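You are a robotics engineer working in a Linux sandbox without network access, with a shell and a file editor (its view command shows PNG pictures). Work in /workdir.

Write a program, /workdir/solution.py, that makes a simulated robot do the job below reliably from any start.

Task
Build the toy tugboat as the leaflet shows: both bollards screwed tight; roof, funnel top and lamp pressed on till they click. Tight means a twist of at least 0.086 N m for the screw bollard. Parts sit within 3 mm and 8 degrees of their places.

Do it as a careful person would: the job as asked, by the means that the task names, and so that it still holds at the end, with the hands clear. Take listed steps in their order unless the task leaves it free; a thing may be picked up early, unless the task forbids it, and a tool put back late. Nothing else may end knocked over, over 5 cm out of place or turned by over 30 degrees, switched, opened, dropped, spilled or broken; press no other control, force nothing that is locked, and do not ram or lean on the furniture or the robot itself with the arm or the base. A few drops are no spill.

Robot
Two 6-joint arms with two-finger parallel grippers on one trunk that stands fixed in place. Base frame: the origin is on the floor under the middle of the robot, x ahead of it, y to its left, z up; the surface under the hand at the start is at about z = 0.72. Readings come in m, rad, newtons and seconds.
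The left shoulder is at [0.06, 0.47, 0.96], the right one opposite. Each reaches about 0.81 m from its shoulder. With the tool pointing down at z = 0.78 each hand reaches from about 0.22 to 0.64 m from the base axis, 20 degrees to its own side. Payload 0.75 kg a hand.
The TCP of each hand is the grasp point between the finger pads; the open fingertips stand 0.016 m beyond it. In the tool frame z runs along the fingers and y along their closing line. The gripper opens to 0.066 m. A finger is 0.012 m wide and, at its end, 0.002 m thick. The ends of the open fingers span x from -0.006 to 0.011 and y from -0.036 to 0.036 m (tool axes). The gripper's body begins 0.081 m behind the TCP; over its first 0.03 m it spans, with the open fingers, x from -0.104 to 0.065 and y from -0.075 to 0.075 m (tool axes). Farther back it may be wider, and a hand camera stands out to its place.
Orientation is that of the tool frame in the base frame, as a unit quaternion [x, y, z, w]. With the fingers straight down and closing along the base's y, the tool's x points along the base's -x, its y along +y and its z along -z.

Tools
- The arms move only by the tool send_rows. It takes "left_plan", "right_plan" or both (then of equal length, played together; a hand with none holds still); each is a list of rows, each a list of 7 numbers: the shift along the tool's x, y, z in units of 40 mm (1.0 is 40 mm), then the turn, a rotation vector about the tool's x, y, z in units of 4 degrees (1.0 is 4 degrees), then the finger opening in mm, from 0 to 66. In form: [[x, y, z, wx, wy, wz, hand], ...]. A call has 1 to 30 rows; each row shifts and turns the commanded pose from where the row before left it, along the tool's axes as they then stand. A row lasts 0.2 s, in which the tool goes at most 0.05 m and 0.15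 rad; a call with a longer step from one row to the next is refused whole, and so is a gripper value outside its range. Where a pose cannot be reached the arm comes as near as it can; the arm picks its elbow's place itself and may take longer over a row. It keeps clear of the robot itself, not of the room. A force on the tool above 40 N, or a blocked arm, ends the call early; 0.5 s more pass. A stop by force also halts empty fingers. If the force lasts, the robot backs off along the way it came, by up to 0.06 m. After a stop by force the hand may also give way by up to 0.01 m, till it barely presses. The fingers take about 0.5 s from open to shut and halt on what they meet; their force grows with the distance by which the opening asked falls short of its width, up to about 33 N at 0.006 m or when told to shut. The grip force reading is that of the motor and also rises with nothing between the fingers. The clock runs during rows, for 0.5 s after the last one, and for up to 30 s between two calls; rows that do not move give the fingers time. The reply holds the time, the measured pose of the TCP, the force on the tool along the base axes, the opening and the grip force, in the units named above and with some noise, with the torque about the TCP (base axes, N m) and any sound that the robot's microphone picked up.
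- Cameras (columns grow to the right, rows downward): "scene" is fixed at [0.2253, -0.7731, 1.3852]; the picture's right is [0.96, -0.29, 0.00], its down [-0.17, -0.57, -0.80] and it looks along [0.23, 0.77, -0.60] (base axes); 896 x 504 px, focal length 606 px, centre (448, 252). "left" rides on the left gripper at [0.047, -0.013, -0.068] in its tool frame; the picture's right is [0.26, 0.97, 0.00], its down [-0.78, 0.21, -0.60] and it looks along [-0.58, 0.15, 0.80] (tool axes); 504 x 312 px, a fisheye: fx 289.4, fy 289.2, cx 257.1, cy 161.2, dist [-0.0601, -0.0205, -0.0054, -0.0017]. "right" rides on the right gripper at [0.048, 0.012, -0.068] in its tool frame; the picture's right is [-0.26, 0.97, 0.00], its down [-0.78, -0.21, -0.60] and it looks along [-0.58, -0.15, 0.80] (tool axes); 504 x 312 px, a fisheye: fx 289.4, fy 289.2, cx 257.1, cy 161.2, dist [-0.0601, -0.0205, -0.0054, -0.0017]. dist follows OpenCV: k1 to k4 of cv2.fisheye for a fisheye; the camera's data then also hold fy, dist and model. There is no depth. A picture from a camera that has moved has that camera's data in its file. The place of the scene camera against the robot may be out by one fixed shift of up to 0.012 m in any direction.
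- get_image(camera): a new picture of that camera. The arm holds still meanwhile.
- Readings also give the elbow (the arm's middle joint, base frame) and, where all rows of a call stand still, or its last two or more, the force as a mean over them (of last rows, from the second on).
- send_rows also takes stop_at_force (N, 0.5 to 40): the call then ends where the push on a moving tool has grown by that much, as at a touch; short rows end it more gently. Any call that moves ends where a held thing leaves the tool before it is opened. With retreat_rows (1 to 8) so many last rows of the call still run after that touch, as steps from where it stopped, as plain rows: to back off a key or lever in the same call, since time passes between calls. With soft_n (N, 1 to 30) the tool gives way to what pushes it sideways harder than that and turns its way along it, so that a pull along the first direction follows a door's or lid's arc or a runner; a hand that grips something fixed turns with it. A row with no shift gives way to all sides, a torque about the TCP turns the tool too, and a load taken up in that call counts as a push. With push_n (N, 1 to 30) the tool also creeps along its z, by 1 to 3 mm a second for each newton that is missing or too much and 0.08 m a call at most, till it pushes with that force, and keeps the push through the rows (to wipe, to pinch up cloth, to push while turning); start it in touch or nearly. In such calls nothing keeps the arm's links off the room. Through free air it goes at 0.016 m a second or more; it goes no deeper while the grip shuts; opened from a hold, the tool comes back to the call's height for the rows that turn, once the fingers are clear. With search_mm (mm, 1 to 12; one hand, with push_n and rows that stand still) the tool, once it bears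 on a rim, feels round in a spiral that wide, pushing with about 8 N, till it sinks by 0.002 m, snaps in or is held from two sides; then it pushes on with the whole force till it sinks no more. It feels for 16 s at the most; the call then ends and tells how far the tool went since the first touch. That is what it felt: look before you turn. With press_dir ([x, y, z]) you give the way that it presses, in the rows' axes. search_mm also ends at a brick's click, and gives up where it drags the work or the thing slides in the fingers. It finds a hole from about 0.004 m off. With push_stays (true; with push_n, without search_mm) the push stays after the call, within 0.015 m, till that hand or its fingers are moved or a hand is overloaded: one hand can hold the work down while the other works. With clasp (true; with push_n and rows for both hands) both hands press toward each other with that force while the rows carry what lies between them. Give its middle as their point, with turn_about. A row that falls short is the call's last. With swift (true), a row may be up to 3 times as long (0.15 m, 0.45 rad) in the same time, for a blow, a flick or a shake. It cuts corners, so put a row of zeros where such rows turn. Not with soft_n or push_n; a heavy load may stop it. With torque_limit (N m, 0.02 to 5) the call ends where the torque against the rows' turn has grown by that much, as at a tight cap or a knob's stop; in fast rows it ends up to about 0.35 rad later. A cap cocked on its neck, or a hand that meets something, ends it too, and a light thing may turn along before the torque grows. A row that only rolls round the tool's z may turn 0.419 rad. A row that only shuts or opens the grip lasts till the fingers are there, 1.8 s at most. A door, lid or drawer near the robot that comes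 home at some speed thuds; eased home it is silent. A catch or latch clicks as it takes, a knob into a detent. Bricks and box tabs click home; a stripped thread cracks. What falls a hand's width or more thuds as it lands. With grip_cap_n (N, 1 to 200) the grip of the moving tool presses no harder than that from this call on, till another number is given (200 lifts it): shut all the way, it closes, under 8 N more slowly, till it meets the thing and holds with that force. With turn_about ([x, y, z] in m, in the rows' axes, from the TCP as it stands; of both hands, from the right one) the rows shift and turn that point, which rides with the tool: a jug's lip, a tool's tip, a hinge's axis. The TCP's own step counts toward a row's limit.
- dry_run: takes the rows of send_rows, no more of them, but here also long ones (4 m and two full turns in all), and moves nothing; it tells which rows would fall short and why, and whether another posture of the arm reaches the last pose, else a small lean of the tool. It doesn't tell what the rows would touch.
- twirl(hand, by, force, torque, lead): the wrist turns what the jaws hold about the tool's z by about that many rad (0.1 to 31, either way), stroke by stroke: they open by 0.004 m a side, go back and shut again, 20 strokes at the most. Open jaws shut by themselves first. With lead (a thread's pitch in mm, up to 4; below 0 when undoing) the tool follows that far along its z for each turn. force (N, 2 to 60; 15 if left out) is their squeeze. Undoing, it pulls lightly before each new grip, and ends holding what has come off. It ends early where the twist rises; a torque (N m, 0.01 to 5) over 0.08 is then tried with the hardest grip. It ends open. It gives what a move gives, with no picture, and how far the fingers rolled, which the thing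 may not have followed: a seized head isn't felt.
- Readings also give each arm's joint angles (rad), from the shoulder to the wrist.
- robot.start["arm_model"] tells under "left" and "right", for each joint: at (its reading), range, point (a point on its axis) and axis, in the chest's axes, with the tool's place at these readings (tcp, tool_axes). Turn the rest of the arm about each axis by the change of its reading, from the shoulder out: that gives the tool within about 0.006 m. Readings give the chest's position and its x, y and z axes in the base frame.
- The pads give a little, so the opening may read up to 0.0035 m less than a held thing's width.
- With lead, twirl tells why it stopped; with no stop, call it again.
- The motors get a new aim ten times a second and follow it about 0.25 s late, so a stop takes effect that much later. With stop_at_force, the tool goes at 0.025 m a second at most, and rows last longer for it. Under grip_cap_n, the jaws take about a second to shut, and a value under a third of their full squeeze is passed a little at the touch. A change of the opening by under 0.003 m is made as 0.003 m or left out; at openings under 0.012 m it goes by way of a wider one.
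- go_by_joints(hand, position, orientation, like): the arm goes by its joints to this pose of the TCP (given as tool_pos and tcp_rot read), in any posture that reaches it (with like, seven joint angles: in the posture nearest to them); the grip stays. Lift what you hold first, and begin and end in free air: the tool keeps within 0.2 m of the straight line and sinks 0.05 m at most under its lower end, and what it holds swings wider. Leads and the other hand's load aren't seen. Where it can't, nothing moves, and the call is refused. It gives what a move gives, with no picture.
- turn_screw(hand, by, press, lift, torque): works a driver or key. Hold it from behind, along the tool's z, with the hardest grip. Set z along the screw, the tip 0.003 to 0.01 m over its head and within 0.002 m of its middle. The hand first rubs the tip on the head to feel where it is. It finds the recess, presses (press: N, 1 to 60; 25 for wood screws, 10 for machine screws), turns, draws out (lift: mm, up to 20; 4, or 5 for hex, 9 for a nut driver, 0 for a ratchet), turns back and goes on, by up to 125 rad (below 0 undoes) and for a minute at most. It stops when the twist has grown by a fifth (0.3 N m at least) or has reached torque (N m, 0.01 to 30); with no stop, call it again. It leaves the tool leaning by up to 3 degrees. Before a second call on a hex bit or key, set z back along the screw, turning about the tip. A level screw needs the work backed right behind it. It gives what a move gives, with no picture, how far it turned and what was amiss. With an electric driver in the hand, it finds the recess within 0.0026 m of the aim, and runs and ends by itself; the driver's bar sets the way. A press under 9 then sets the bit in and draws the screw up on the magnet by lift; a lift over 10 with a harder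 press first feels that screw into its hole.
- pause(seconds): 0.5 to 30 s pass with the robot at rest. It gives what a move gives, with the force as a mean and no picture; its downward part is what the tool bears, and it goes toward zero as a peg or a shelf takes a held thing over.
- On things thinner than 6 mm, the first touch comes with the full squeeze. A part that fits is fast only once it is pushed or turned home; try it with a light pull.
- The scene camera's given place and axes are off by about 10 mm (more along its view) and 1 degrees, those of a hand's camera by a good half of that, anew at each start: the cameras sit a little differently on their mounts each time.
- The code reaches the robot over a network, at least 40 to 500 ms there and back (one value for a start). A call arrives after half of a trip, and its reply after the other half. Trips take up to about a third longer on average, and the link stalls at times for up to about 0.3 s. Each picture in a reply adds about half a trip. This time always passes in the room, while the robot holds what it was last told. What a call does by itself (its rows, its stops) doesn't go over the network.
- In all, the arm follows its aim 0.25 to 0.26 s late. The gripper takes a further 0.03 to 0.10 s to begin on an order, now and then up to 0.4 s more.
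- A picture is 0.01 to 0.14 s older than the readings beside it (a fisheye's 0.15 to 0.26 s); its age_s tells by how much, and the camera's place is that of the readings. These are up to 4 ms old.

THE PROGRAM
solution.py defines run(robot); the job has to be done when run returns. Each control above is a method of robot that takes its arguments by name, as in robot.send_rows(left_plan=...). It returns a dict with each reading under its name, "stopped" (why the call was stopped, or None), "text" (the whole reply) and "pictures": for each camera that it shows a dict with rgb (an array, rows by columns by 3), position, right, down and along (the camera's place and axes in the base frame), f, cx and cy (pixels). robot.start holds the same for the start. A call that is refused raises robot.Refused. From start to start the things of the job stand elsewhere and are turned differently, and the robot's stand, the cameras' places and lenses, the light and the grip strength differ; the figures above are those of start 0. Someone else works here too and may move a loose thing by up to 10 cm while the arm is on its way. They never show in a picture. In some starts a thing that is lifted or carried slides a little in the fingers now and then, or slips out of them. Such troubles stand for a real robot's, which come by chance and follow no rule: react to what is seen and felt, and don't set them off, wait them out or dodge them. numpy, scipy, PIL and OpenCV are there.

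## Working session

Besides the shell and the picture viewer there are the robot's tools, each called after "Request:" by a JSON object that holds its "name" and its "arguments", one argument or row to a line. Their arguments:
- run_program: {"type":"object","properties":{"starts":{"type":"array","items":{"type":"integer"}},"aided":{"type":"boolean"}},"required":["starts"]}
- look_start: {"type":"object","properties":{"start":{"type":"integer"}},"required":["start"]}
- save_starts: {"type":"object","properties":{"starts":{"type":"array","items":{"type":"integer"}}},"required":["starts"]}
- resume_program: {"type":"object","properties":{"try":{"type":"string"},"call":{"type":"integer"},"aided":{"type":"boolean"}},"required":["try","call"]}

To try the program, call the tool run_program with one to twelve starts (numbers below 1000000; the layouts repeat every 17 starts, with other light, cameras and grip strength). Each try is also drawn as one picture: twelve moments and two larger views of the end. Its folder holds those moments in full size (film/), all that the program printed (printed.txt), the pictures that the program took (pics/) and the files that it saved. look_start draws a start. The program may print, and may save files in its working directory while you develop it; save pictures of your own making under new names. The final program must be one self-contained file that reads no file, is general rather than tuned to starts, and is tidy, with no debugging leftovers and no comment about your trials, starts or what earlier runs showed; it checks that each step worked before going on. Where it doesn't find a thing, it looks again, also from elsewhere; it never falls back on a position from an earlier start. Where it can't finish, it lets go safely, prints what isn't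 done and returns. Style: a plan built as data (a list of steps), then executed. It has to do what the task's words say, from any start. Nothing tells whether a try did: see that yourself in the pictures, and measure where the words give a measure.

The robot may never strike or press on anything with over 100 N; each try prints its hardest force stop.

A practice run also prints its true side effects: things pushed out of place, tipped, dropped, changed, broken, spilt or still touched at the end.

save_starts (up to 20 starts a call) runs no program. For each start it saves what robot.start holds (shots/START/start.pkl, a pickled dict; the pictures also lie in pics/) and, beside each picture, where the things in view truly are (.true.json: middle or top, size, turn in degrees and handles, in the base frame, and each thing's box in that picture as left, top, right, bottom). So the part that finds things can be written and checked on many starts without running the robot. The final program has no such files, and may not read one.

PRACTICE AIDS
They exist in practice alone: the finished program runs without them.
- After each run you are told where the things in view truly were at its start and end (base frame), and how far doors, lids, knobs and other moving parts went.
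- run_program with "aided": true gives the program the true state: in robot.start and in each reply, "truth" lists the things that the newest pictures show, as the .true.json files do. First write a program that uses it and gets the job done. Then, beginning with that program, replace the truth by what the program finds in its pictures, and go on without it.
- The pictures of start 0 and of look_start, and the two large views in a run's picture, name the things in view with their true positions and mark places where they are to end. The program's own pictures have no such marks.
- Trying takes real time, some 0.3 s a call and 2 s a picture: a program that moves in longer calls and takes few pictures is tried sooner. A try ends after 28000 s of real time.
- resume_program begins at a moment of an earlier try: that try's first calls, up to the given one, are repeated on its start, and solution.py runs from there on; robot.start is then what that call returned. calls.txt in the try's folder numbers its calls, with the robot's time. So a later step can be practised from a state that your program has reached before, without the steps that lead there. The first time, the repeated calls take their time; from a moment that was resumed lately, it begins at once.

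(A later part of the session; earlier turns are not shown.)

```bash
cd /workdir; wc -l src/*.py dev/harness.py; cat src/geo.py src/arm.py
```

```text
   271 src/arm.py
   229 src/bench.py
   252 src/geo.py
   165 src/job.py
   213 src/parts.py
   243 src/plan.py
   308 src/scene.py
   135 src/space.py
    37 src/steps.py
   174 src/vis.py
   384 src/work.py
    64 dev/harness.py
  2475 total
import cv2
import numpy as np
from scipy.spatial.transform import Rotation

# ---------------------------------------------------------------- rigid motions

MM = 0.001
UP = np.array([0.0, 0.0, 1.0])


def rot_x(a):
    c, s = np.cos(a), np.sin(a)
    return np.array([[1, 0, 0], [0, c, -s], [0, s, c]])


def rot_y(a):
    c, s = np.cos(a), np.sin(a)
    return np.array([[c, 0, s], [0, 1, 0], [-s, 0, c]])


def rot_z(a):
    c, s = np.cos(a), np.sin(a)
    return np.array([[c, -s, 0], [s, c, 0], [0, 0, 1]])


def rot_of(vector):
    return cv2.Rodrigues(np.asarray(vector, float))[0]


def vector_of(rot):
    skew = np.array([rot[2, 1] - rot[1, 2], rot[0, 2] - rot[2, 0], rot[1, 0] - rot[0, 1]]) / 2
    sine, cosine = np.linalg.norm(skew), (np.trace(rot) - 1) / 2
    if cosine < -0.9:
        return Rotation.from_matrix(rot).as_rotvec()
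    return skew * (np.arctan2(sine, cosine) / sine if sine > 1e-12 else 1.0)


def frame(position=(0, 0, 0), rot=None):
    pose = np.eye(4)
    pose[:3, 3] = position
    if rot is not None:
        pose[:3, :3] = rot
    return pose


def inverse(pose):
    return frame(-pose[:3, :3].T @ pose[:3, 3], pose[:3, :3].T)


def carry(pose, points):
    return np.asarray(points) @ pose[:3, :3].T + pose[:3, 3]


def nudge(step):
    """The pose of a shift (first three numbers) and a turn (last three)."""
    return frame(step[:3], rot_of(step[3:6]))


def step_of(pose):
    return np.concatenate([pose[:3, 3], vector_of(pose[:3, :3])])


def shifted(pose, by):
    return frame(pose[:3, 3] + by, pose[:3, :3])


def spun(pose, angle, about):
    """A pose turned about the upright line through a point."""
    return frame(about, rot_z(angle)) @ shifted(pose, -about)


def unit(vectors):
    vectors = np.asarray(vectors, float)
    return vectors / np.maximum(np.linalg.norm(vectors, axis=-1, keepdims=True), 1e-12)


def wrap(angle, period=2 * np.pi):
    return (angle + period / 2) % period - period / 2


def heading(pose):
    return np.arctan2(pose[1, 0], pose[0, 0])


def lean(pose):
    return np.arccos(np.clip(pose[2, 2], -1, 1))


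def cross(a, b):
    return np.stack([a[..., 1] * b[..., 2] - a[..., 2] * b[..., 1], a[..., 2] * b[..., 0] - a[..., 0] * b[..., 2],
                     a[..., 0] * b[..., 1] - a[..., 1] * b[..., 0]], -1)


# ---------------------------------------------------------------- shapes

class Shape:
    """A rigid body made of coloured four-cornered faces; it is built in millimetres."""

    def __init__(self):
        self.vertices, self.quads, self.colours, self.smooth, self.marks = [], [], [], [], []

    def loft(self, rings, colours, caps=(True, True), smooth=False):
        """Skin a sequence of counter-clockwise rings of points, given from the bottom up."""
        count, base = len(rings[0]), len(self.vertices)
        if not isinstance(colours, list):
            colours = [colours] * max(len(rings) - 1, 1)
        for ring in rings:
            self.vertices.extend(ring)
        for k in range(len(rings) - 1):
            low, high = base + k * count, base + (k + 1) * count
            for i in range(count):
                j = (i + 1) % count
                self._face([low + i, low + j, high + j, high + i], colours[k], smooth)
        if caps[0]:
            self._fan([base + i for i in range(count)][::-1], colours[0])
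        if caps[1]:
            self._fan([base + (len(rings) - 1) * count + i for i in range(count)], colours[-1])
        return self

    def _face(self, quad, colour, smooth=False):
        self.quads.append(quad)
        self.colours.append(colour)
        self.smooth.append(smooth)

    def _fan(self, loop, colour):
        for i in range(1, len(loop) - 1, 2):
            self._face([loop[0], loop[i], loop[i + 1], loop[min(i + 2, len(loop) - 1)]], colour)

    def prism(self, outline, low, high, colour, at=None):
        rings = [np.column_stack([outline, np.full(len(outline), z)]) for z in (low, high)]
        return self.loft(rings if at is None else [carry(at, ring) for ring in rings], colour)

    def box(self, x, y, z, colour, at=None):
        return self.prism([(x[0], y[0]), (x[1], y[0]), (x[1], y[1]), (x[0], y[1])], z[0], z[1], colour, at)

    def turned(self, profile, colours, at=None, caps=(True, True), sides=24, smooth=False):
        """A body of revolution about z, from (radius, height) pairs."""
        angles = np.arange(sides) * 2 * np.pi / sides
        grow = 1 + (np.pi / sides) ** 2 / 3
        rings = [np.column_stack([r * grow * np.cos(angles), r * grow * np.sin(angles), np.full(sides, z)])
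                 for r, z in profile]
        return self.loft(rings if at is None else [carry(at, ring) for ring in rings], colours, caps, smooth)

    def tube(self, inner, outer, low, high, colour, at=None):
        profile = [(inner, low), (outer, low), (outer, high), (inner, high), (inner, low)]
        return self.turned(profile, colour, at, caps=(False, False))

    def patch(self, outline, at, colour):
        """A flat print on the plane z = 0 of the frame `at`."""
        return self.loft([carry(at, np.column_stack([outline, np.full(len(outline), 0.03)]))], colour, (False, True))

    def done(self):
        self.vertices = np.array(self.vertices, float) * MM
        self.quads, self.smooth = np.array(self.quads), np.array(self.smooth)
        self.paints = np.array([HUE_OF.get(c, -1) for c in self.colours])
        self.colours = np.array([PAINTS[c] for c in self.colours], np.float32)
        corners = self.vertices[self.quads]
        self.normals = unit(cross(corners[:, 2] - corners[:, 0], corners[:, 3] - corners[:, 1]))
        self.low, self.high = self.vertices.min(0), self.vertices.max(0)
        self.middle = (self.low + self.high) / 2
        self.radius = np.linalg.norm(self.vertices - self.middle, axis=1).max()
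        twin = np.unique(np.round(self.vertices, 7), axis=0, return_index=True, return_inverse=True)
        same = twin[1][twin[2].ravel()]
        faces_at = {}
        for face, quad in enumerate(same[self.quads]):
            for a, b in zip(quad, np.roll(quad, -1)):
                if a != b:
                    faces_at.setdefault((min(a, b), max(a, b)), []).append(face)
        self.edges = np.array(list(faces_at))
        self.beside = np.array([(faces[0], faces[-1]) for faces in faces_at.values()])
        a, b = self.beside.T
        bent = (self.normals[a] * self.normals[b]).sum(1) < np.cos(np.radians(28))
        self.sharp = (a == b) | (bent & ~(self.smooth[a] & self.smooth[b])) | (self.colours[a] != self.colours[b]).any(1)
        return self

    def skin(self, spacing):
        """Points all over the surface, about `spacing` apart."""
        points = []
        for a, b, c, d in self.vertices[self.quads]:
            u, v = (np.linspace(0, 1, int(max(np.linalg.norm(p - q), np.linalg.norm(r - s)) / spacing + 1.8))[:, None, None]
                    for p, q, r, s in ((a, b, d, c), (a, d, b, c)))
            near, far = a + (b - a) * u, d + (c - d) * u
            points.append((near + (far - near) * v.reshape(1, -1, 1)).reshape(-1, 3))
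        points = np.concatenate(points)
        return points[np.unique(np.round(points / (0.7 * spacing)), axis=0, return_index=True)[1]]

    def cast(self, eye, rays):
        """Distance and face of the first hit of each ray from `eye` (inf and -1 for none)."""
        depth, which = np.full(len(rays), np.inf), np.full(len(rays), -1)
        towards = self.middle - eye
        along = rays @ towards
        near = np.flatnonzero((towards @ towards - np.maximum(along, 0) ** 2) < self.radius ** 2 * 1.01)
        corners = self.vertices[self.quads] - eye
        offset = (corners[:, 0] * self.normals).sum(1)
        front = np.flatnonzero(offset < 0)
        if not len(near) or not len(front):
            return depth, which
        corners = corners[front]
        walls = unit(cross(np.roll(corners, -1, 1), corners)).astype(np.float32).transpose(1, 2, 0)
        for start in range(0, len(near), 4000):
            chunk = near[start:start + 4000]
            some = rays[chunk].astype(np.float32)
            inside = some @ walls[0] >= -1e-6
            for wall in walls[1:]:
                inside &= some @ wall >= -1e-6
            ray, face = np.nonzero(inside)
            ray, face = chunk[ray], front[face]
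            reach = offset[face] / np.minimum((rays[ray] * self.normals[face]).sum(1), -1e-9)
            order = np.argsort(-reach)
            depth[ray[order]], which[ray[order]] = reach[order], face[order]
        return depth, which

    def outline(self, eye, spacing):
        """Points on the creases and contours that face `eye`, `spacing` radians apart, as (edge, fraction)."""
        front = ((eye - self.vertices[self.quads[:, 0]]) * self.normals).sum(1) > 0
        a, b = front[self.beside.T]
        shown = np.flatnonzero((self.sharp & (a | b)) | (a != b))
        ends = self.vertices[self.edges[shown]] - eye
        span = np.linalg.norm(unit(ends[:, 0]) - unit(ends[:, 1]), axis=1) / spacing
        total = np.cumsum(span)
        marks = np.arange(0.5, total[-1], 1.0) if len(total) else np.zeros(0)
        index = np.searchsorted(total, marks)
        return shown[index], 1 - (total[index] - marks) / np.maximum(span[index], 1e-9)

    def on_edges(self, edge, fraction):
        a, b = self.vertices[self.edges[edge, 0]], self.vertices[self.edges[edge, 1]]
        return a + (b - a) * fraction[:, None], unit(b - a)


PAINTS = {
    "red": (175, 45, 48), "tan": (205, 175, 120), "white": (215, 210, 205), "blue": (62, 105, 180),
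    "yellow": (220, 180, 40), "black": (52, 50, 52), "steel": (125, 125, 130), "brown": (110, 72, 48),
    "orange": (225, 115, 45), "amber": (235, 160, 65), "green": (75, 150, 60), "teal": (68, 108, 108),
    "glass": (40, 75, 95), "table": (200, 196, 192), "finger": (36, 35, 35), "hoop": (35, 35, 35),
    "hole": (45, 55, 55), "brass": (170, 135, 55),
}


# How each paint shows in a picture that is balanced on the board: mean and spread of the
# log brightness, of log red over green and of log blue over green.
HUES = {
    "teal": (4.53, 0.24, -0.42, 0.06, 0.0, 0.035), "red": (4.15, 0.45, 0.95, 0.33, 0.0, 0.07),
    "tan": (4.95, 0.3, 0.04, 0.05, -0.36, 0.07), "white": (5.2, 0.28, -0.11, 0.04, -0.04, 0.03),
    "steel": (4.92, 0.17, -0.135, 0.04, 0.0, 0.028), "black": (4.0, 0.36, -0.13, 0.08, -0.01, 0.04),
    "brown": (4.3, 0.25, 0.2, 0.07, -0.29, 0.08), "orange": (4.75, 0.32, 0.4, 0.14, -0.65, 0.22),
    "yellow": (4.5, 0.45, 0.07, 0.06, -1.3, 0.38), "blue": (4.4, 0.45, -0.55, 0.14, 0.42, 0.09),
    "green": (4.15, 0.45, -0.6, 0.14, -0.68, 0.22),
}
HUE_OF = {name: k for k, name in enumerate(HUES)}
HUE_OF["amber"] = HUE_OF["orange"]
ALIKE = np.eye(len(HUES), dtype=np.float32)
ALIKE[3:5, 3:5] = (1, 0.3), (0.8, 1.2)
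from vis import *
# ---------------------------------------------------------------- the arms

SHOULDERS = {"left": (0.06, 0.47, 0.96), "right": (0.06, -0.47, 0.96)}
MOUNTS = {"left": (0.0475, -0.0126, -0.0674, -0.5443, -0.4190, 1.2634),
          "right": (0.0475, 0.0126, -0.0672, -0.4489, -0.5820, 1.7590)}
UPPER_ARM, FOREARM, HAND = np.array([0.06, 0.0, 0.3]), 0.3, 0.1998
TOOL_AXES = np.array([[0.0, 0, 1], [0, 1, 0], [-1, 0, 0]])
JOINT_LOW = np.array([-2.9, -1.5, 0.36, -2.4, 0.26, -2.95])
JOINT_HIGH = np.array([2.9, 1.235, 2.75, 2.4, 2.1, 2.95])
AIM_HIGH = np.array([3.0, 1.212, 3.0, 3.0, 2.18, 3.03])
COMPLIANCE = 1 / np.array([260.0, 380, 330, 110, 55, 15])
GOING_ON, TURNING_BACK = np.array([0.3, 0.06, 0.1]), np.array([6.0, 9, 9])
JIGGLE = np.outer([1, -0.8, 0.55, -0.35, 0], [0, 0, 0, 0.016, 0.016, 0.024])
SWELLING = np.array([0.45, 0.6, 0.7, 0.8, 0.9, 1, 1, 1, 1, 0.85, 0.65, 0.45, 0.25, 0])
WIDE_OPEN = 66 * MM


def linkage(joints):
    """Axes and pivots of the six joints and the tool's pose, all seen from the shoulder."""
    waist = rot_z(joints[0])
    upper = waist @ rot_y(joints[1])
    fore = upper @ rot_y(joints[2] - np.pi / 2)
    cuff = fore @ rot_x(joints[3]) @ rot_y(joints[4])
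    elbow = upper @ UPPER_ARM
    wrist = elbow + fore[:, 0] * FOREARM
    axes = np.array([UP, waist[:, 1], waist[:, 1], fore[:, 0], cuff[:, 1], cuff[:, 0]])
    pivots = np.array([np.zeros(3), np.zeros(3), elbow, wrist, wrist, wrist])
    return axes, pivots, frame(wrist + cuff[:, 0] * HAND, cuff @ rot_x(joints[5]) @ TOOL_AXES)


def jacobian(joints, point=(0, 0, 0)):
    """Shift of a point of the tool and turn of the tool for each joint, in the shoulder's axes."""
    axes, pivots, tool = linkage(joints)
    return np.hstack([cross(axes, carry(tool, point) - pivots), axes]).T


def joints_for(tool):
    """Joint angles for one or many tool poses seen from the shoulder; nan where the arm is too short."""
    x, y, z = tool[..., :3, 0], tool[..., :3, 1], tool[..., :3, 2]
    wrist = tool[..., :3, 3] - z * HAND
    waist, out, up = np.arctan2(wrist[..., 1], wrist[..., 0]), np.hypot(wrist[..., 0], wrist[..., 1]), wrist[..., 2]
    upper, span = np.linalg.norm(UPPER_ARM), np.hypot(out, up)
    cosine = (upper ** 2 + span ** 2 - FOREARM ** 2) / (2 * upper * span)
    rise = np.arctan2(out, up) - np.arccos(np.where(np.abs(cosine) <= 1, cosine, np.nan))
    shoulder = rise - np.arctan2(UPPER_ARM[0], UPPER_ARM[2])
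    dip = np.arctan2(out - upper * np.sin(rise), up - upper * np.cos(rise))
    ahead = np.stack([np.cos(waist) * np.sin(dip), np.sin(waist) * np.sin(dip), np.cos(dip)], -1)
    aside = np.stack([-np.sin(waist), np.cos(waist), 0 * waist], -1)
    roll = np.arctan2((aside * z).sum(-1), -(cross(ahead, aside) * z).sum(-1))
    bend = np.arccos(np.clip((ahead * z).sum(-1), -1, 1))
    twist = np.arctan2((ahead * y).sum(-1), -(ahead * x).sum(-1))
    return np.stack([waist, shoulder, dip - shoulder, roll, bend, twist], -1)


def tool_turn(yaw, tilt):
    """The tool pointing down and tilted toward the heading `yaw`, with its camera behind."""
    return rot_z(yaw) @ rot_y(-tilt) @ np.diag([-1.0, 1, -1])


def eased(count):
    """Fractions of a move that starts and ends gently."""
    speed = np.minimum(np.minimum(np.arange(count) + 0.6, 0.5 * np.arange(count)[::-1] + 0.2), 1.6)
    return np.cumsum(speed) / speed.sum()


class Setback(Exception):
    """Something did not work, and the step has to be taken up anew."""


class Arm:
    """One arm with its calibration. It makes up for the lag that friction gives each joint."""

    def __init__(self, link, side):
        self.link, self.side, self.mirror = link, side, 1 if side == "right" else -1
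        self.shoulder = frame(SHOULDERS[side])
        self.nominal_mount = nudge(np.array(MOUNTS[side]))
        self.base, self.zero, self.mount, self.trim = self.shoulder.copy(), np.zeros(6), self.nominal_mount.copy(), np.eye(4)
        self.grip, self.board_colour = WIDE_OPEN, np.array(PAINTS["teal"], float)
        self.way, self.learnt, self.shakes, self.shunned = np.zeros(6), np.zeros((2, 6)), 0, []
        self.read(link.reply)
        self.aim, self.in_step = self.joints.copy(), False
        self.rest = self.joints_at(frame((0.33, -0.47 * self.mirror, 1.0), tool_turn(0, 0)))

    def read(self, reply):
        side, mirror = self.side, self.mirror
        self.angles = np.array(reply[f"{side}_joint angles"])[[0, 1, 3, 4, 5, 6]] * (mirror, 1, 1, mirror, 1, mirror)
        self.joints = self.fused(frame(reply[f"{side}_tool_pos"], Rotation.from_quat(reply[f"{side}_tcp_rot"]).as_matrix()))
        self.opening = reply[f"{side}_opening"]
        self.force = np.array(reply[f"{side}_force"])
        self.twist = np.array(reply[f"{side}_ft_torque"]) @ -linkage(self.joints)[2][:3, 2]

    def fused(self, reading):
        """The joint angles that agree best with both the coarse joint readings and a reading of the tool's pose."""
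        tool, read = linkage(self.angles)[2], inverse(self.shoulder) @ reading
        miss = np.concatenate([read[:3, 3] - tool[:3, 3], vector_of(read[:3, :3] @ tool[:3, :3].T)])
        weight = np.repeat([1 / 0.05, 1 / 1.2], 3)
        slope = jacobian(self.angles) * weight[:, None]
        return self.angles + np.linalg.solve(slope.T @ slope + np.eye(6) / 1.5 ** 2, slope.T @ (miss * weight))

    def photograph(self):
        picture = Picture(self.link.robot.get_image(camera=self.side)["pictures"][self.side])
        self.joints = self.fused(picture.given @ inverse(self.nominal_mount))
        return picture

    def pose_at(self, joints):
        return self.trim @ self.base @ linkage(joints + self.zero)[2]

    @property
    def pose(self):
        return self.pose_at(self.joints)

    def joints_at(self, pose):
        return joints_for(inverse(self.trim @ self.base) @ pose) - self.zero

    def reaches(self, pose):
        joints = self.joints_at(pose)
        return ((joints > JOINT_LOW) & (joints < JOINT_HIGH)).all(-1)

    def bearing(self, point):
        return np.arctan2(*(point - self.base[:3, 3])[1::-1])

    def lag(self, joints, way):
        """How far each joint comes to rest from its aim after moving the given way."""
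        pivots = linkage(joints)[1]
        outward = np.array([np.cos(joints[0]), np.sin(joints[0]), 0])
        load = max((7.4 * pivots[2] + 12.3 * pivots[3]) @ outward + 0.3, 2.0)
        rising = np.array([-4.8, 0.8 * load, 0.5, -3.0, -3.0, -6.0]) * 1e-3 + self.learnt[0]
        falling = np.array([4.8, 4.2 * load, 23.0, 3.5, 4.5, 6.0]) * 1e-3 + self.learnt[1]
        return (rising + falling) / 2 + way * (rising - falling) / 2

    def send(self, aims, **options):
        """Play a series of aims for the joints, one a row."""
        rows, last = [], self.aim
        for aim in np.minimum(aims, AIM_HIGH):
            step = step_of(inverse(linkage(last)[2]) @ linkage(aim)[2])
            count = int(max(np.linalg.norm(step[:3]) / 0.046, np.linalg.norm(step[3:]) / 0.14)) + 1
            poses = [linkage(joints)[2] for joints in np.linspace(last, aim, count + 1)]
            for a, b in zip(poses, poses[1:]):
                step = step_of(inverse(a) @ b)
                rows.append([float(v) for v in (*step[:3] / 0.04, *np.degrees(step[3:]) / 4, self.grip / MM)])
            last = aim
        self.aim = last
        for start in range(0, len(rows), 30):
            reply = self.link.call("send_rows", **{f"{self.side}_plan": rows[start:start + 30]}, **options)
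            trouble = reply["stopped"] or next((key for key in reply if "out of reach" in key), None)
            if trouble:
                self.aim, self.way, self.in_step = self.joints.copy(), np.zeros(6), False
                raise Setback(f"the {self.side} arm was stopped: {trouble}")

    def follow(self, path, free=True, settle=0):
        """Take the joints through a path, one point a row, and wait some rows. Only moves in free air teach the lag."""
        start, held, aim, aims = self.joints, self.joints.copy(), self.aim.copy(), []
        for k, joints in enumerate(path):
            ahead = path[min(k + 1, len(path) - 1)] - held
            turning = (ahead * self.way <= 0) & (np.abs(ahead) > np.array([1, 2, 3, 1, 1, 2]) * 1e-3)
            self.way = np.where(turning, np.sign(ahead), self.way)
            moving = turning | ((joints - held) * self.way > 1e-5)
            held = np.where(moving, joints, held)
            aim = np.where(moving, joints - self.lag(joints, self.way), aim)
            aims.append(aim)
        self.send(aims + [aim] * settle)
        if free:
            miss = np.clip(self.joints - self.aim - self.lag(self.joints, self.way), -0.01, 0.01)
            moved = np.abs(held - start) > 1e-3
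            for row, way in enumerate((1, -1)):
                self.learnt[row] = np.clip(self.learnt[row] + 0.4 * miss * (moved & (self.way == way)), -0.015, 0.015)

    def path_to(self, start, goal, pace=1.0):
        """Rows of a move that is straight in the joints."""
        poses = [linkage(joints)[2] for joints in np.linspace(start, goal, 5)]
        steps = np.array([step_of(inverse(a) @ b) for a, b in zip(poses, poses[1:])])
        length = max(np.linalg.norm(steps[:, :3], axis=1).sum() / 0.038, np.linalg.norm(steps[:, 3:], axis=1).sum() / 0.13,
                     np.abs(goal - start).max() / 0.2)
        return start + (goal - start) * eased(int(length / pace + 2.8))[:, None]

    def lines(self, *goals, pace=1.0):
        """Rows of straight moves of the tool from where it is through some poses."""
        poses = []
        for first, goal in zip((self.pose, *goals), goals):
            turn, shift = vector_of(first[:3, :3].T @ goal[:3, :3]), goal[:3, 3] - first[:3, 3]
            length = max(np.linalg.norm(shift) / 0.02, np.linalg.norm(turn) / 0.1)
            if length > 0.03 or not poses:
                poses += [frame(first[:3, 3] + shift * part, first[:3, :3] @ rot_of(turn * part)) for part in eased(int(length / pace + 2.6))]
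        path = self.joints_at(np.array(poses))
        if not ((path > JOINT_LOW - 0.1) & (path < JOINT_HIGH + 0.06)).all():
            raise Setback(f"the {self.side} arm cannot follow its line")
        return path

    def offset(self, goal, marks):
        """How far some points of the tool are from where they are in `goal`: sideways at most, and upward on average."""
        miss = carry(self.pose, marks) - carry(goal, marks)
        return np.hypot(miss[:, 0], miss[:, 1]).max(), miss[:, 2].mean()

    def steer(self, goal, marks, drop=0.0, circle=0.0):
        """A small, exact move that brings the marks over their places in `goal` and lowers them by `drop`.

        The big joints only go on the way they last went. The wrist does the rest, with a jiggle that beats its friction
        or, to feel for a hole, in circles of some radius."""
        axes, pose, joints = (self.trim @ self.base)[:3, :3], self.pose, self.joints + self.zero
        slopes = [np.kron(np.eye(2), axes) @ jacobian(joints, mark) for mark in marks]
        across, upward = 1 / np.sqrt(len(marks)), 0.4 if drop else 0.15
        slope = np.vstack([across * each[:2] for each in slopes] + [upward * np.mean(slopes, 0)[2], 0.012 * slopes[0][3:]])
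        miss = np.concatenate([0.7 * across * (carry(goal, marks) - carry(pose, marks))[:, :2].ravel(), [-upward * drop],
                               0.012 * vector_of(goal[:3, :3] @ pose[:3, :3].T)])
        choices = []
        for big in np.ndindex(2, 2, 2):
            some = slope * (*big, 1, 1, 1)
            step = np.linalg.solve(some.T @ some + 1e-5 * np.eye(6), some.T @ miss)
            toll = np.where((step * self.way)[:3] > 0, GOING_ON, TURNING_BACK) @ big
            toll += 20 * (np.mean(slopes, 0)[2] @ step > -drop / 2 and drop > 0)
            choices.append((np.linalg.norm(slope @ step - miss) ** 2 + toll * MM ** 2, step))
        step = min(choices, key=lambda choice: choice[0])[1]
        way = np.where(step == 0, self.way, np.sign(step)) * (1, 1, 1, 0, 0, 0)
        start = self.aim + self.lag(self.joints, self.way) - self.lag(self.joints, way)
        self.way, self.shakes = way, self.shakes + 1
        wobble = JIGGLE * (-1) ** self.shakes
        if circle:
            turn = np.arange(len(SWELLING)) * 0.42 * np.pi + self.shakes
            roll = np.sin(turn) / max(np.sin(joints[4]), 0.45)
            wobble = np.column_stack([np.zeros((len(turn), 3)), roll, np.cos(turn), 1.5 * np.cos(0.7 * turn) - roll * np.cos(joints[4])])
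            wobble *= SWELLING[:, None] * circle / HAND
        self.send(start + step * np.minimum(np.arange(1, len(wobble) + 1) / 2, 1)[:, None] + wobble)

    def push(self, pose, point, force):
        """Push a point of the tool straight down with some force, keeping it over its place in `pose`."""
        joints = self.joints_at(shifted(pose, UP * self.offset(pose, point[None])[1]))
        torque = jacobian(joints + self.zero, point)[2] * -force
        self.way = np.sign(torque) * (np.abs(torque) > 0.03 * force)
        aim = joints + COMPLIANCE * torque - self.lag(joints, self.way)
        self.send([(self.aim + aim) / 2, aim, aim, aim])

    def ease_off(self):
        """Stop pushing, and stay in place."""
        self.way = np.zeros(6)
        self.send([self.joints - self.lag(self.joints, self.way)] * 2)

    def set_grip(self, opening, rows=1, **options):
        opening = float(np.clip(opening, 0, WIDE_OPEN))
        if opening != self.grip or options:
            self.grip = opening
            self.send([self.aim] * rows, **options)

    def get_in_step(self):
        """Tell the arm its aim outright, so that the rows that follow start from a known pose."""
        self.aim = self.joints - self.lag(self.joints, np.zeros(6))
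        pose = self.shoulder @ linkage(self.aim)[2]
        self.link.call("go_by_joints", hand=self.side, position=pose[:3, 3].tolist(),
                       orientation=Rotation.from_matrix(pose[:3, :3]).as_quat().tolist(),
                       like=self.link.reply[f"{self.side}_joint angles"])
        self.way, self.in_step = np.zeros(6), True


class Link:
    """The line to the robot; every reply updates both arms, and the clicks that are heard are counted."""

    def __init__(self, robot):
        self.robot, self.reply, self.clicks = robot, robot.start, 0
        self.arms = [Arm(self, side) for side in ("right", "left")]

    def call(self, name, **arguments):
        try:
            self.reply = getattr(self.robot, name)(**arguments)
        except self.robot.Refused as refusal:
            for arm in self.arms:
                arm.aim, arm.way, arm.in_step = arm.joints.copy(), np.zeros(6), False
            raise Setback(f"the robot refused a move: {refusal}")
        self.clicks += any(sound in str(self.reply.get("heard")) for sound in ("snap", "click"))
        for arm in self.arms:
            arm.read(self.reply)
        return self.reply
```

```bash
cd /workdir; cat src/work.py
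```

```text
from steps import *
# ---------------------------------------------------------------- picking and placing

STANDING = np.array([3 * MM, 0.4 * MM, 0.2 * MM, 0.012, 0.006, 0.012])
STEADY = np.array([0.3 * MM, 0.3 * MM, 0.4 * MM, 0.012, 0.008, 0.012])
SLIPPING = np.array([1 * MM, 0.3 * MM, 3 * MM, 0.012, 0.06, 0.012])
SEATED = np.array([1.5 * MM] * 3 + [0.03, 0.03, 0.05])
ON_STUD = np.array([0.7 * MM, 0.7 * MM, 4 * MM, 0.01, 0.01, 0.01])
TIGHT, THREAD, SCREW_GRIP, SCREW_GAP = 0.086, 1.25 * MM / (2 * np.pi), 20, 5 * MM
PRESSES = (8, 13, 18, 24, 30, 37, 45, 53)
CENTRE = np.zeros((1, 3))


class Hand:
    """The arm at work, the part that it holds, and the pose that it is steering for."""

    def __init__(self, bench):
        self.bench, self.arm, self.part = bench, None, None
        self.hold, self.width, self.share = np.eye(4), 0.0, 0.0
        self.goal, self.marks, self.owed = np.eye(4), CENTRE, 0.0

    @property
    def load(self):
        return carry(self.hold, self.part.shape.skin(5 * MM)) if self.part else NOTHING

    @property
    def points(self):
        return np.concatenate([hand_points(self.arm, self.width if self.part else self.arm.grip), self.load])

    @property
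    def aside(self):
        return self.arm.offset(self.goal, self.marks)[0]

    @property
    def height(self):
        return self.arm.offset(self.goal, self.marks)[1]

    @property
    def emptied(self):
        return self.part is not None and self.arm.opening < self.width - 4 * MM

    def find_in_hand(self, shot, spread, starts):
        """The best fit of the held part from some starts, each a shift across the fingers, a shift down and a pitch."""
        tool, part = self.arm.pose, self.part
        pad = frame(carry(tool, PAD), tool_turn(np.arctan2(-tool[0, 1], tool[1, 1]), 0))
        company, found = around(self.bench.parts, part), []
        for across, down, pitch in starts:
            part.pose = pad @ frame((across * MM, 0, down * MM), rot_y(pitch)) @ inverse(pad) @ tool @ self.hold
            share = fit([shot], company, [part], spread, (8, 5, 3, 2) if len(starts) > 1 else (3, 2), pad, True)[0]
            moved = step_of(inverse(pad) @ part.pose @ inverse(tool @ self.hold) @ pad)
            found.append((share - 0.01 * np.linalg.norm(moved / (MM, MM, MM, 0.05, 0.05, 0.05)), inverse(tool) @ part.pose))
            found[-1] += (moved,)  #DEV
        note('    in hand', len(starts), *max(found, key=lambda trial: trial[0])[::2])  #DEV
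        return max(found, key=lambda trial: trial[0])[:2]

    def look(self, *doubtful, **options):
        """Take a picture; a part in the hand is found anew in it."""
        arm, part = self.arm, self.part
        if not part:
            return self.bench.look(arm, *doubtful, **options)
        if self.emptied:
            raise Setback(f"the {part.kind.name} has slipped out")
        part.pose = arm.pose @ self.hold
        shot = self.bench.look(arm, part, *doubtful, **options)
        if not self.share:
            self.share, self.hold = self.find_in_hand(shot, STANDING, [(across, 0, 0) for across in (0, -2.5, 2.5)])
        else:
            share, hold = self.find_in_hand(shot, STEADY, [(0, 0, 0)])
            if share < max(self.share - 0.12, 0.4):
                starts = [(0, 0, 0), (0, 4, 0), (0, -4, 0), (3, 0, 0), (-3, 0, 0), (0, 0, 0.15), (0, 0, -0.15)]
                share, hold = max((share + 0.05, hold), self.find_in_hand(shot, SLIPPING, starts), key=lambda trial: trial[0])
            self.hold = hold
        part.pose = arm.pose @ self.hold
        note('  look', shot.quality, 'trim', step_of(inverse(arm.pose) @ arm.trim @ arm.pose), 'host', shot.moved, shot)  #DEV
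        return shot

    def confirm(self, part, spread=NEARBY * (0.5, 0.5, 1, 1, 1, 0.3)):
        """See that a part is where it is thought to be, and correct its place."""
        before = part.pose  #DEV
        shot = self.look(part)
        worth, count = merit([shot], self.bench.parts, part, spread, (12, 8, 5, 3, 2))
        note('  look', shot.quality, 'trim', step_of(inverse(self.arm.pose) @ self.arm.trim @ self.arm.pose), 'part', (worth, count), step_of(inverse(before) @ part.pose), shot)  #DEV
        if worth < LIKELY and count > 25:
            self.bench.lose(part)
            raise Setback(f"the {part.kind.name} is not where it was")

    def face(self, part, *eyes):
        """Bring a camera before a part, from another side than some eyes; tells whether one can get there."""
        ground = self.bench.ground()
        for arm in (self.arm, *self.bench.arms):
            joints = arm and viewpoint(arm, ground, part.middle, max(0.16, 1.5 * part.shape.radius), eyes, 0.85)
            if joints is not None:
                self.arm = arm
                self.bench.travel(arm, joints, ground)
                return True
        return False

    def sits(self, part, seat, starts, above=0.0):
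        """Find a part that is in its place or at one of the `starts`; tells whether it sits there, or up to `above` higher."""
        bench, shots = self.bench, [self.look(part)]
        for slack in (1.0, 1.4):
            trials = []
            for part.pose in (seat, *starts):
                trials.append((merit(shots, bench.parts, part, SEATED)[0], part.pose))
            worth, part.pose = max(trials, key=lambda trial: trial[0])
            aside, height, turn = part.misfit(seat)
            note('  sits?', np.array([t[0] for t in trials]) * 100, aside / MM, height / MM, np.degrees(turn), shots[-1])  #DEV
            if worth * slack > 0.8 and max(aside, height - above, -height) < 1.8 * MM * slack and turn < 0.07 * slack:
                return True
            if slack == 1 and self.face(part, shots[0].camera[:3, 3]):
                shots.append(self.look(part))
        if worth < LIKELY:
            bench.lose(part)
        return False

    def clearance(self, goal, ground, least):
        """How far above a pose the hand and its load are clear of everything, as far as the arm reaches."""
        heights = np.arange(least, 0.12, 0.005)
        poses = np.array([lifted(goal, height) for height in heights])
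        count = max(int(np.cumprod(self.arm.reaches(poses)).sum()), 1)
        return heights[ground.room(poses[:count], self.points).argmax()]

    def vantage(self, goal, ground, height):
        """A pose above the goal, drawn back so that the camera sees where the fingers are going."""
        above, tilt = lifted(goal, height), np.pi - lean(goal)
        backward = unit(-goal[:3, 2] * (1, 1, 0)) * min(height * np.tan(max(tilt - 0.25, 0)), 0.04) * (goal[2, 0] < 0)
        for share in (1, 0.5):
            poses = np.array([shifted(above, backward * share * k) for k in (0, 0.5, 1)])
            room = ground.room(poses, self.points)
            if self.arm.reaches(poses).all() and room.min() == room[0]:
                return poses[-1]
        return above

    def opening_for(self, pose, width, ground):
        """The opening that leaves the fingers about as much room on their outer sides as toward a part between them."""
        openings = np.minimum(width + 2 * np.array([2.5, 4, 6, 8]) * MM, WIDE_OPEN)
        rooms = [ground.room(pose[None], paired(FINGER_POINTS, opening))[0] for opening in openings]
        return openings[np.minimum((openings - width) / 2, np.array([0, 1, 2, 3, 5, 8, 8])[rooms] * MM).argmax()]

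    def approach(self, goal, least):
        """Go to where the camera sees a goal from above; gives the height over the goal."""
        ground = self.bench.ground(self.part)
        height = self.clearance(goal, ground, least)
        joints = self.arm.joints_at(self.vantage(goal, ground, height))
        if not np.isfinite(joints).all():
            raise Setback(f"the {self.arm.side} arm is too short")
        self.bench.travel(self.arm, joints, ground, self.load)
        return height

    def come_down(self, goal, marks, start, end):
        """Go over the goal at one height and straight down to another."""
        self.goal, self.marks, self.owed = goal, marks, 0.0
        self.arm.follow(self.arm.lines(lifted(goal, start), lifted(goal, end)), settle=3 if self.part else 1)

    def steer(self, drop=0.0, circle=0.0):
        """Steer for the goal, and keep count of how far the arm has fallen short on its way down: that is how hard it pushes."""
        before = self.height
        self.arm.steer(self.goal, self.marks, drop, circle)
        sunk = max(before - self.height, 0)
        self.owed = max(drop - sunk + self.owed * (sunk < max(0.6 * drop, 1.5 * MM)), 0)
        note('    steer', drop / MM, circle / MM, (carry(self.arm.pose, self.marks) - carry(self.goal, self.marks)).mean(0) / MM, self.aside / MM, 'owed', self.owed / MM, 'F', self.arm.force)  #DEV

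    def centre(self, within, times=3):
        for _ in range(times):
            if self.aside > within:
                self.steer()

    def lower(self, height, give=5 * MM, stride=10 * MM, guided=-1.0):
        """Go down till the marks are at a height over their places, or till the arm is held up by `give`.

        Below the height `guided` the seat leads the part, and the goal gives way to it."""
        for _ in range(40):
            gap = self.height - height
            if gap < 0.7 * MM or self.owed > give:
                break
            self.steer(np.clip(gap - self.owed, 1.5 * MM, stride - self.owed))
            if self.height < guided:
                self.goal = shifted(self.goal, (carry(self.arm.pose, self.marks) - carry(self.goal, self.marks)).mean(0) * (0.3, 0.3, 0))

    def rise(self, least=25 * MM):
        """Go straight up till all is clear, and back to where the place just left shows."""
        arm, start, ground = self.arm, self.arm.pose, self.bench.ground(self.part)
        height = self.clearance(start, ground, least)
        try:
            path = arm.lines(lifted(start, height), self.vantage(start, ground, height), pace=0.7)
        except Setback:
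            path = arm.path_to(arm.joints, raised(arm, arm.joints, start[2, 3] + height), 0.5)
        arm.follow(path, free=False, settle=0 if self.part else 2)

    def take(self, move):
        arm, part = move.arm, move.part
        self.arm, arm.grip = arm, self.opening_for(part.pose @ move.tool, move.width, self.bench.ground(part))
        height = self.approach(part.pose @ move.tool, PICK_RISE)
        self.confirm(part)
        goal = part.pose @ move.tool
        arm.shunned.append(goal)
        self.come_down(goal, PAD + np.outer((-0.5, 0.5), (0, move.width, 0)), height, min(part.top - carry(goal, PAD)[2] + 8 * MM, height - 10 * MM))
        self.centre(max((arm.grip - move.width) / 4, 1.5 * MM))
        self.lower(MM)
        self.centre(1.5 * MM, 1)
        if self.height > 3 * MM:
            raise Setback(f"the fingers did not get down beside the {part.kind.name}")
        arm.set_grip(0, grip_cap_n=200)
        note('  gripped', arm.opening / MM, move.width / MM, self.aside / MM, self.height / MM)  #DEV
        if not -5 * MM < arm.opening - move.width < 2 * MM:
            raise Setback(f"the fingers did not close on the {part.kind.name}")
        seen = carry(inverse(arm.pose) @ goal, PAD)
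        self.part, self.width, self.share = part, arm.opening + MM, 0.0
        self.hold = frame((seen[0], 0, seen[2])) @ frame(-PAD) @ inverse(move.tool)
        self.look(spread=DRIFT / 2)
        self.rise(PICK_RISE)
        arm.shunned.pop()

    @property
    def grips(self):
        return Grips(self.part.kind, [(inverse(self.hold), self.width, 0)])

    def bring(self, place, depth, marks, host=None):
        """Hold the part just over its place; gives a function that takes aim anew from a fresh picture."""
        station = Station([self.arm], self.grips, place(), depth + 0.012, RELEASE_GAP).among(self.bench.ground(self.part))
        if not np.isfinite(station.least.min()):
            raise Setback(f"the {self.part.kind.name} cannot be placed as it is held")
        twin = station.best_twin(0, 0)

        def take_aim(spread=DRIFT / 2):
            self.look(spread=spread, host=host)
            self.goal, self.marks = place() @ twin @ inverse(self.hold), carry(self.hold @ inverse(twin), marks)

        height = self.approach(place() @ twin @ inverse(self.hold), depth + 0.025)
        take_aim(DRIFT)
        self.come_down(self.goal, self.marks, height, depth + 9 * MM)
        take_aim()
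        return take_aim

    def insert(self, step, take_aim):
        """Lower the part into its seat, feeling round for the way in wherever it is held up; tells whether it went in."""
        self.centre(1.2 * MM)
        self.lower(step.depth + 2.5 * MM)
        self.centre(1.0 * MM, 1)
        for count in range(10):
            self.lower(step.rests - 3 * MM, 3 * MM, 5 * MM, step.depth - 3 * MM)
            if self.height < step.rests + (min(2.5 * MM, (step.depth - step.rests) / 2) if count else 0.7 * MM):
                return self.aside < 6 * MM
            if count % 3 == 2:
                take_aim()
            elif count > 5:
                self.goal = shifted(self.goal, rot_z(2.4 * count) @ (2 * MM, 0, 0))
            self.steer(max(4.5 * MM - self.owed, MM * (self.owed < 7 * MM)), min(3 + count, 7) * MM)
        return False

    def press(self):
        """Push the part down ever harder, till it clicks."""
        arm, clicks, start = self.arm, self.arm.link.clicks, self.arm.pose
        for force in PRESSES:
            arm.push(start, self.marks.mean(0), force)
            note('  press', force, self.height / MM, self.aside / MM, arm.force, str({k: v for k, v in arm.link.reply.items() if not k.startswith(('left', 'right', 'chest', 'pictures', 'text', 'truth', 'clock', 'stopped'))}))  #DEV
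            if arm.link.clicks > clicks or self.height < -6 * MM:
                break

    def put(self, step, place, host):
        """Put the held part in its place and, if that is asked, press it on; tells whether all went well."""
        clicks, take_aim = self.arm.link.clicks, self.bring(place, step.depth, step.marks, host)
        for again in range(3):
            if again:
                self.come_down(self.goal, self.marks, step.depth + 9 * MM, step.depth + 9 * MM)
                take_aim()
            went_in = self.insert(step, take_aim)
            if step.fasten == "press":
                if self.arm.link.clicks == clicks and self.height < step.depth + 2 * MM and self.aside < 4 * MM:
                    self.press()
                went_in = self.arm.link.clicks > clicks
            note('  put', went_in, self.height / MM, self.aside / MM)  #DEV
            if went_in or self.height < step.depth - 4 * MM and self.aside < 4 * MM and (again or step.fasten != "press"):
                return went_in
            self.arm.ease_off()
        self.arm.shunned.append(self.goal)
        raise Setback(f"the {self.part.kind.name} did not go in")

    def let_go(self):
        arm, part = self.arm, self.part
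        arm.ease_off()
        part.pose, self.part = arm.pose @ self.hold, None
        arm.set_grip(self.opening_for(arm.pose, self.width, self.bench.ground(part)))
        note('  opened', arm.opening / MM, arm.grip / MM, (arm.pose @ self.hold - part.pose)[:3, 3] / MM)  #DEV
        self.rise()

    def set_down(self, pose):
        part = self.part
        self.bring(lambda: pose, 0.0, CENTRE)
        self.lower(-3 * MM, 2.5 * MM, 5 * MM)
        if self.height > 4.5 * MM:
            raise Setback(f"something is in the way of the {part.kind.name}")
        self.let_go()
        resting = self.goal @ self.hold
        part.pose = shifted(resting, (part.middle - carry(resting, part.shape.middle)) * (1, 1, 0))
        self.confirm(part)

    def put_away(self):
        """Put the held part on a free spot of the board, upright if the grip allows it."""
        part, here = self.part, self.arm.pose[:3, 3]
        for rests in (part.kind.rests[:1], part.kind.rests[1:]):
            spot = best_spot(self.bench, self.bench.ground(part), self.grips, [self.arm], rests,
                             lambda spot: spot.least.min() + 10 * np.linalg.norm(spot.pose[:3, 3] - here))
            if spot is not None:
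                return self.set_down(spot.pose)
        self.goal, self.marks, self.owed = lifted(self.arm.pose, -0.3), PAD[None], 0.0
        self.lower(0.0, 3 * MM, 8 * MM)
        self.let_go()
        self.bench.lose(part)

    def recover(self):
        """After a setback: get clear of the work, with an empty hand."""
        arm = self.arm
        if arm is None:
            return
        arm.ease_off()
        if self.emptied:
            self.bench.lose(self.part, carry(arm.pose, PAD))
            self.part = None
        if not self.part and arm.grip == 0:
            arm.set_grip(arm.opening + 6 * MM)
        if self.bench.ground(self.part).room(arm.pose[None], self.points)[0] < AMPLE:
            self.rise()
        if self.part:
            self.put_away()

    def push(self, part, stroke):
        """Move a part along the board with a fingertip, without bearing down on it, and find it again."""
        self.arm, stroke.arm.grip, before = stroke.arm, stroke.opening, part.middle
        height = self.approach(stroke.tool, PICK_RISE)
        self.confirm(part)
        self.come_down(shifted(stroke.tool, part.middle - before), stroke.tip[None], height, stroke.depth + 8 * MM)
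        self.centre(1.2 * MM)
        self.lower(0.0, 3 * MM, 5 * MM)
        self.arm.ease_off()
        start = lifted(self.goal, max(self.height, 0))
        path = self.arm.joints_at(np.array([shifted(start, stroke.shift * part) for part in eased(7)]))
        if np.isfinite(path).all():
            self.arm.follow(path, free=False)
        note('  pushed', start[2, 3] / MM - self.goal[2, 3] / MM, (self.arm.pose - shifted(self.goal, stroke.shift))[:3, 3] / MM, self.arm.force)  #DEV
        self.bench.lose(part, part.middle + stroke.shift)
        self.rise(PICK_RISE)
        self.bench.seek()

    def screw(self, part, seat):
        """Turn a bollard down its stud stroke by stroke, the last of the way by feel, till the twist is well over TIGHT."""
        pinch = part.kind.pinches[0]
        opening = pinch.width + 2 * SCREW_GAP
        arm, swing = plan_swing(self.bench.arms, self.bench.ground(part), carry(seat, pinch.point), opening)
        self.arm, arm.grip = arm, opening
        height = self.approach(swing[0], 0.04)
        self.confirm(part, ON_STUD)
        to_go = max(part.pose[2, 3] - seat[2, 3], 0) / THREAD
        note('  screw', arm.side, len(swing), np.degrees(np.arccos(-swing[0][2, 2])), step_of(inverse(seat) @ part.pose), 'to go', to_go)  #DEV
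        swing[:, :2, 3] += part.pose[:2, 3] - seat[:2, 3]
        self.come_down(swing[0], PAD[None], height, to_go * THREAD + 15 * MM)
        self.centre(1.5 * MM)
        self.lower(to_go * THREAD + MM)
        resisted = False
        while to_go > -4 * np.pi:
            poses = lifted(swing, max(to_go - 1, 0) * THREAD)
            self.centre(1.8 * MM, 2)
            arm.set_grip(0, grip_cap_n=SCREW_GRIP)
            if abs(arm.opening - pinch.width) > 2.5 * MM:
                break
            at, twists = 0, []
            while at < len(poses) - 1 and not (resisted and at > 2):
                count = 1 if resisted else max(int((to_go - np.pi) / SWING_STEP), 3)
                path = arm.joints_at(poses[at + 1:at + 1 + count])
                arm.follow(path, free=False)
                at, to_go = at + len(path), to_go - len(path) * SWING_STEP
                twists.append(arm.twist)
                if arm.twist > TIGHT + 0.03 or arm.offset(poses[at], self.marks)[0] > 4 * MM:
                    break
            note('    stroke', at, 'to go', to_go, np.array(twists) * 100, np.array(arm.offset(poses[at], self.marks)) / MM, arm.opening / MM, arm.force)  #DEV
            tight = resisted and max(twists) > TIGHT + 0.06
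            resisted = at < len(poses) - 1 and (not resisted or max(twists) > TIGHT + 0.03)
            arm.ease_off()
            arm.set_grip(opening)
            part.pose = lifted(seat, max(to_go, 0) * THREAD)
            if tight:
                return self.rise()
            arm.follow(arm.joints_at(poses[list(range(at, -1, -1)) + [0]]))
        raise Setback("the bollard did not come tight")
```

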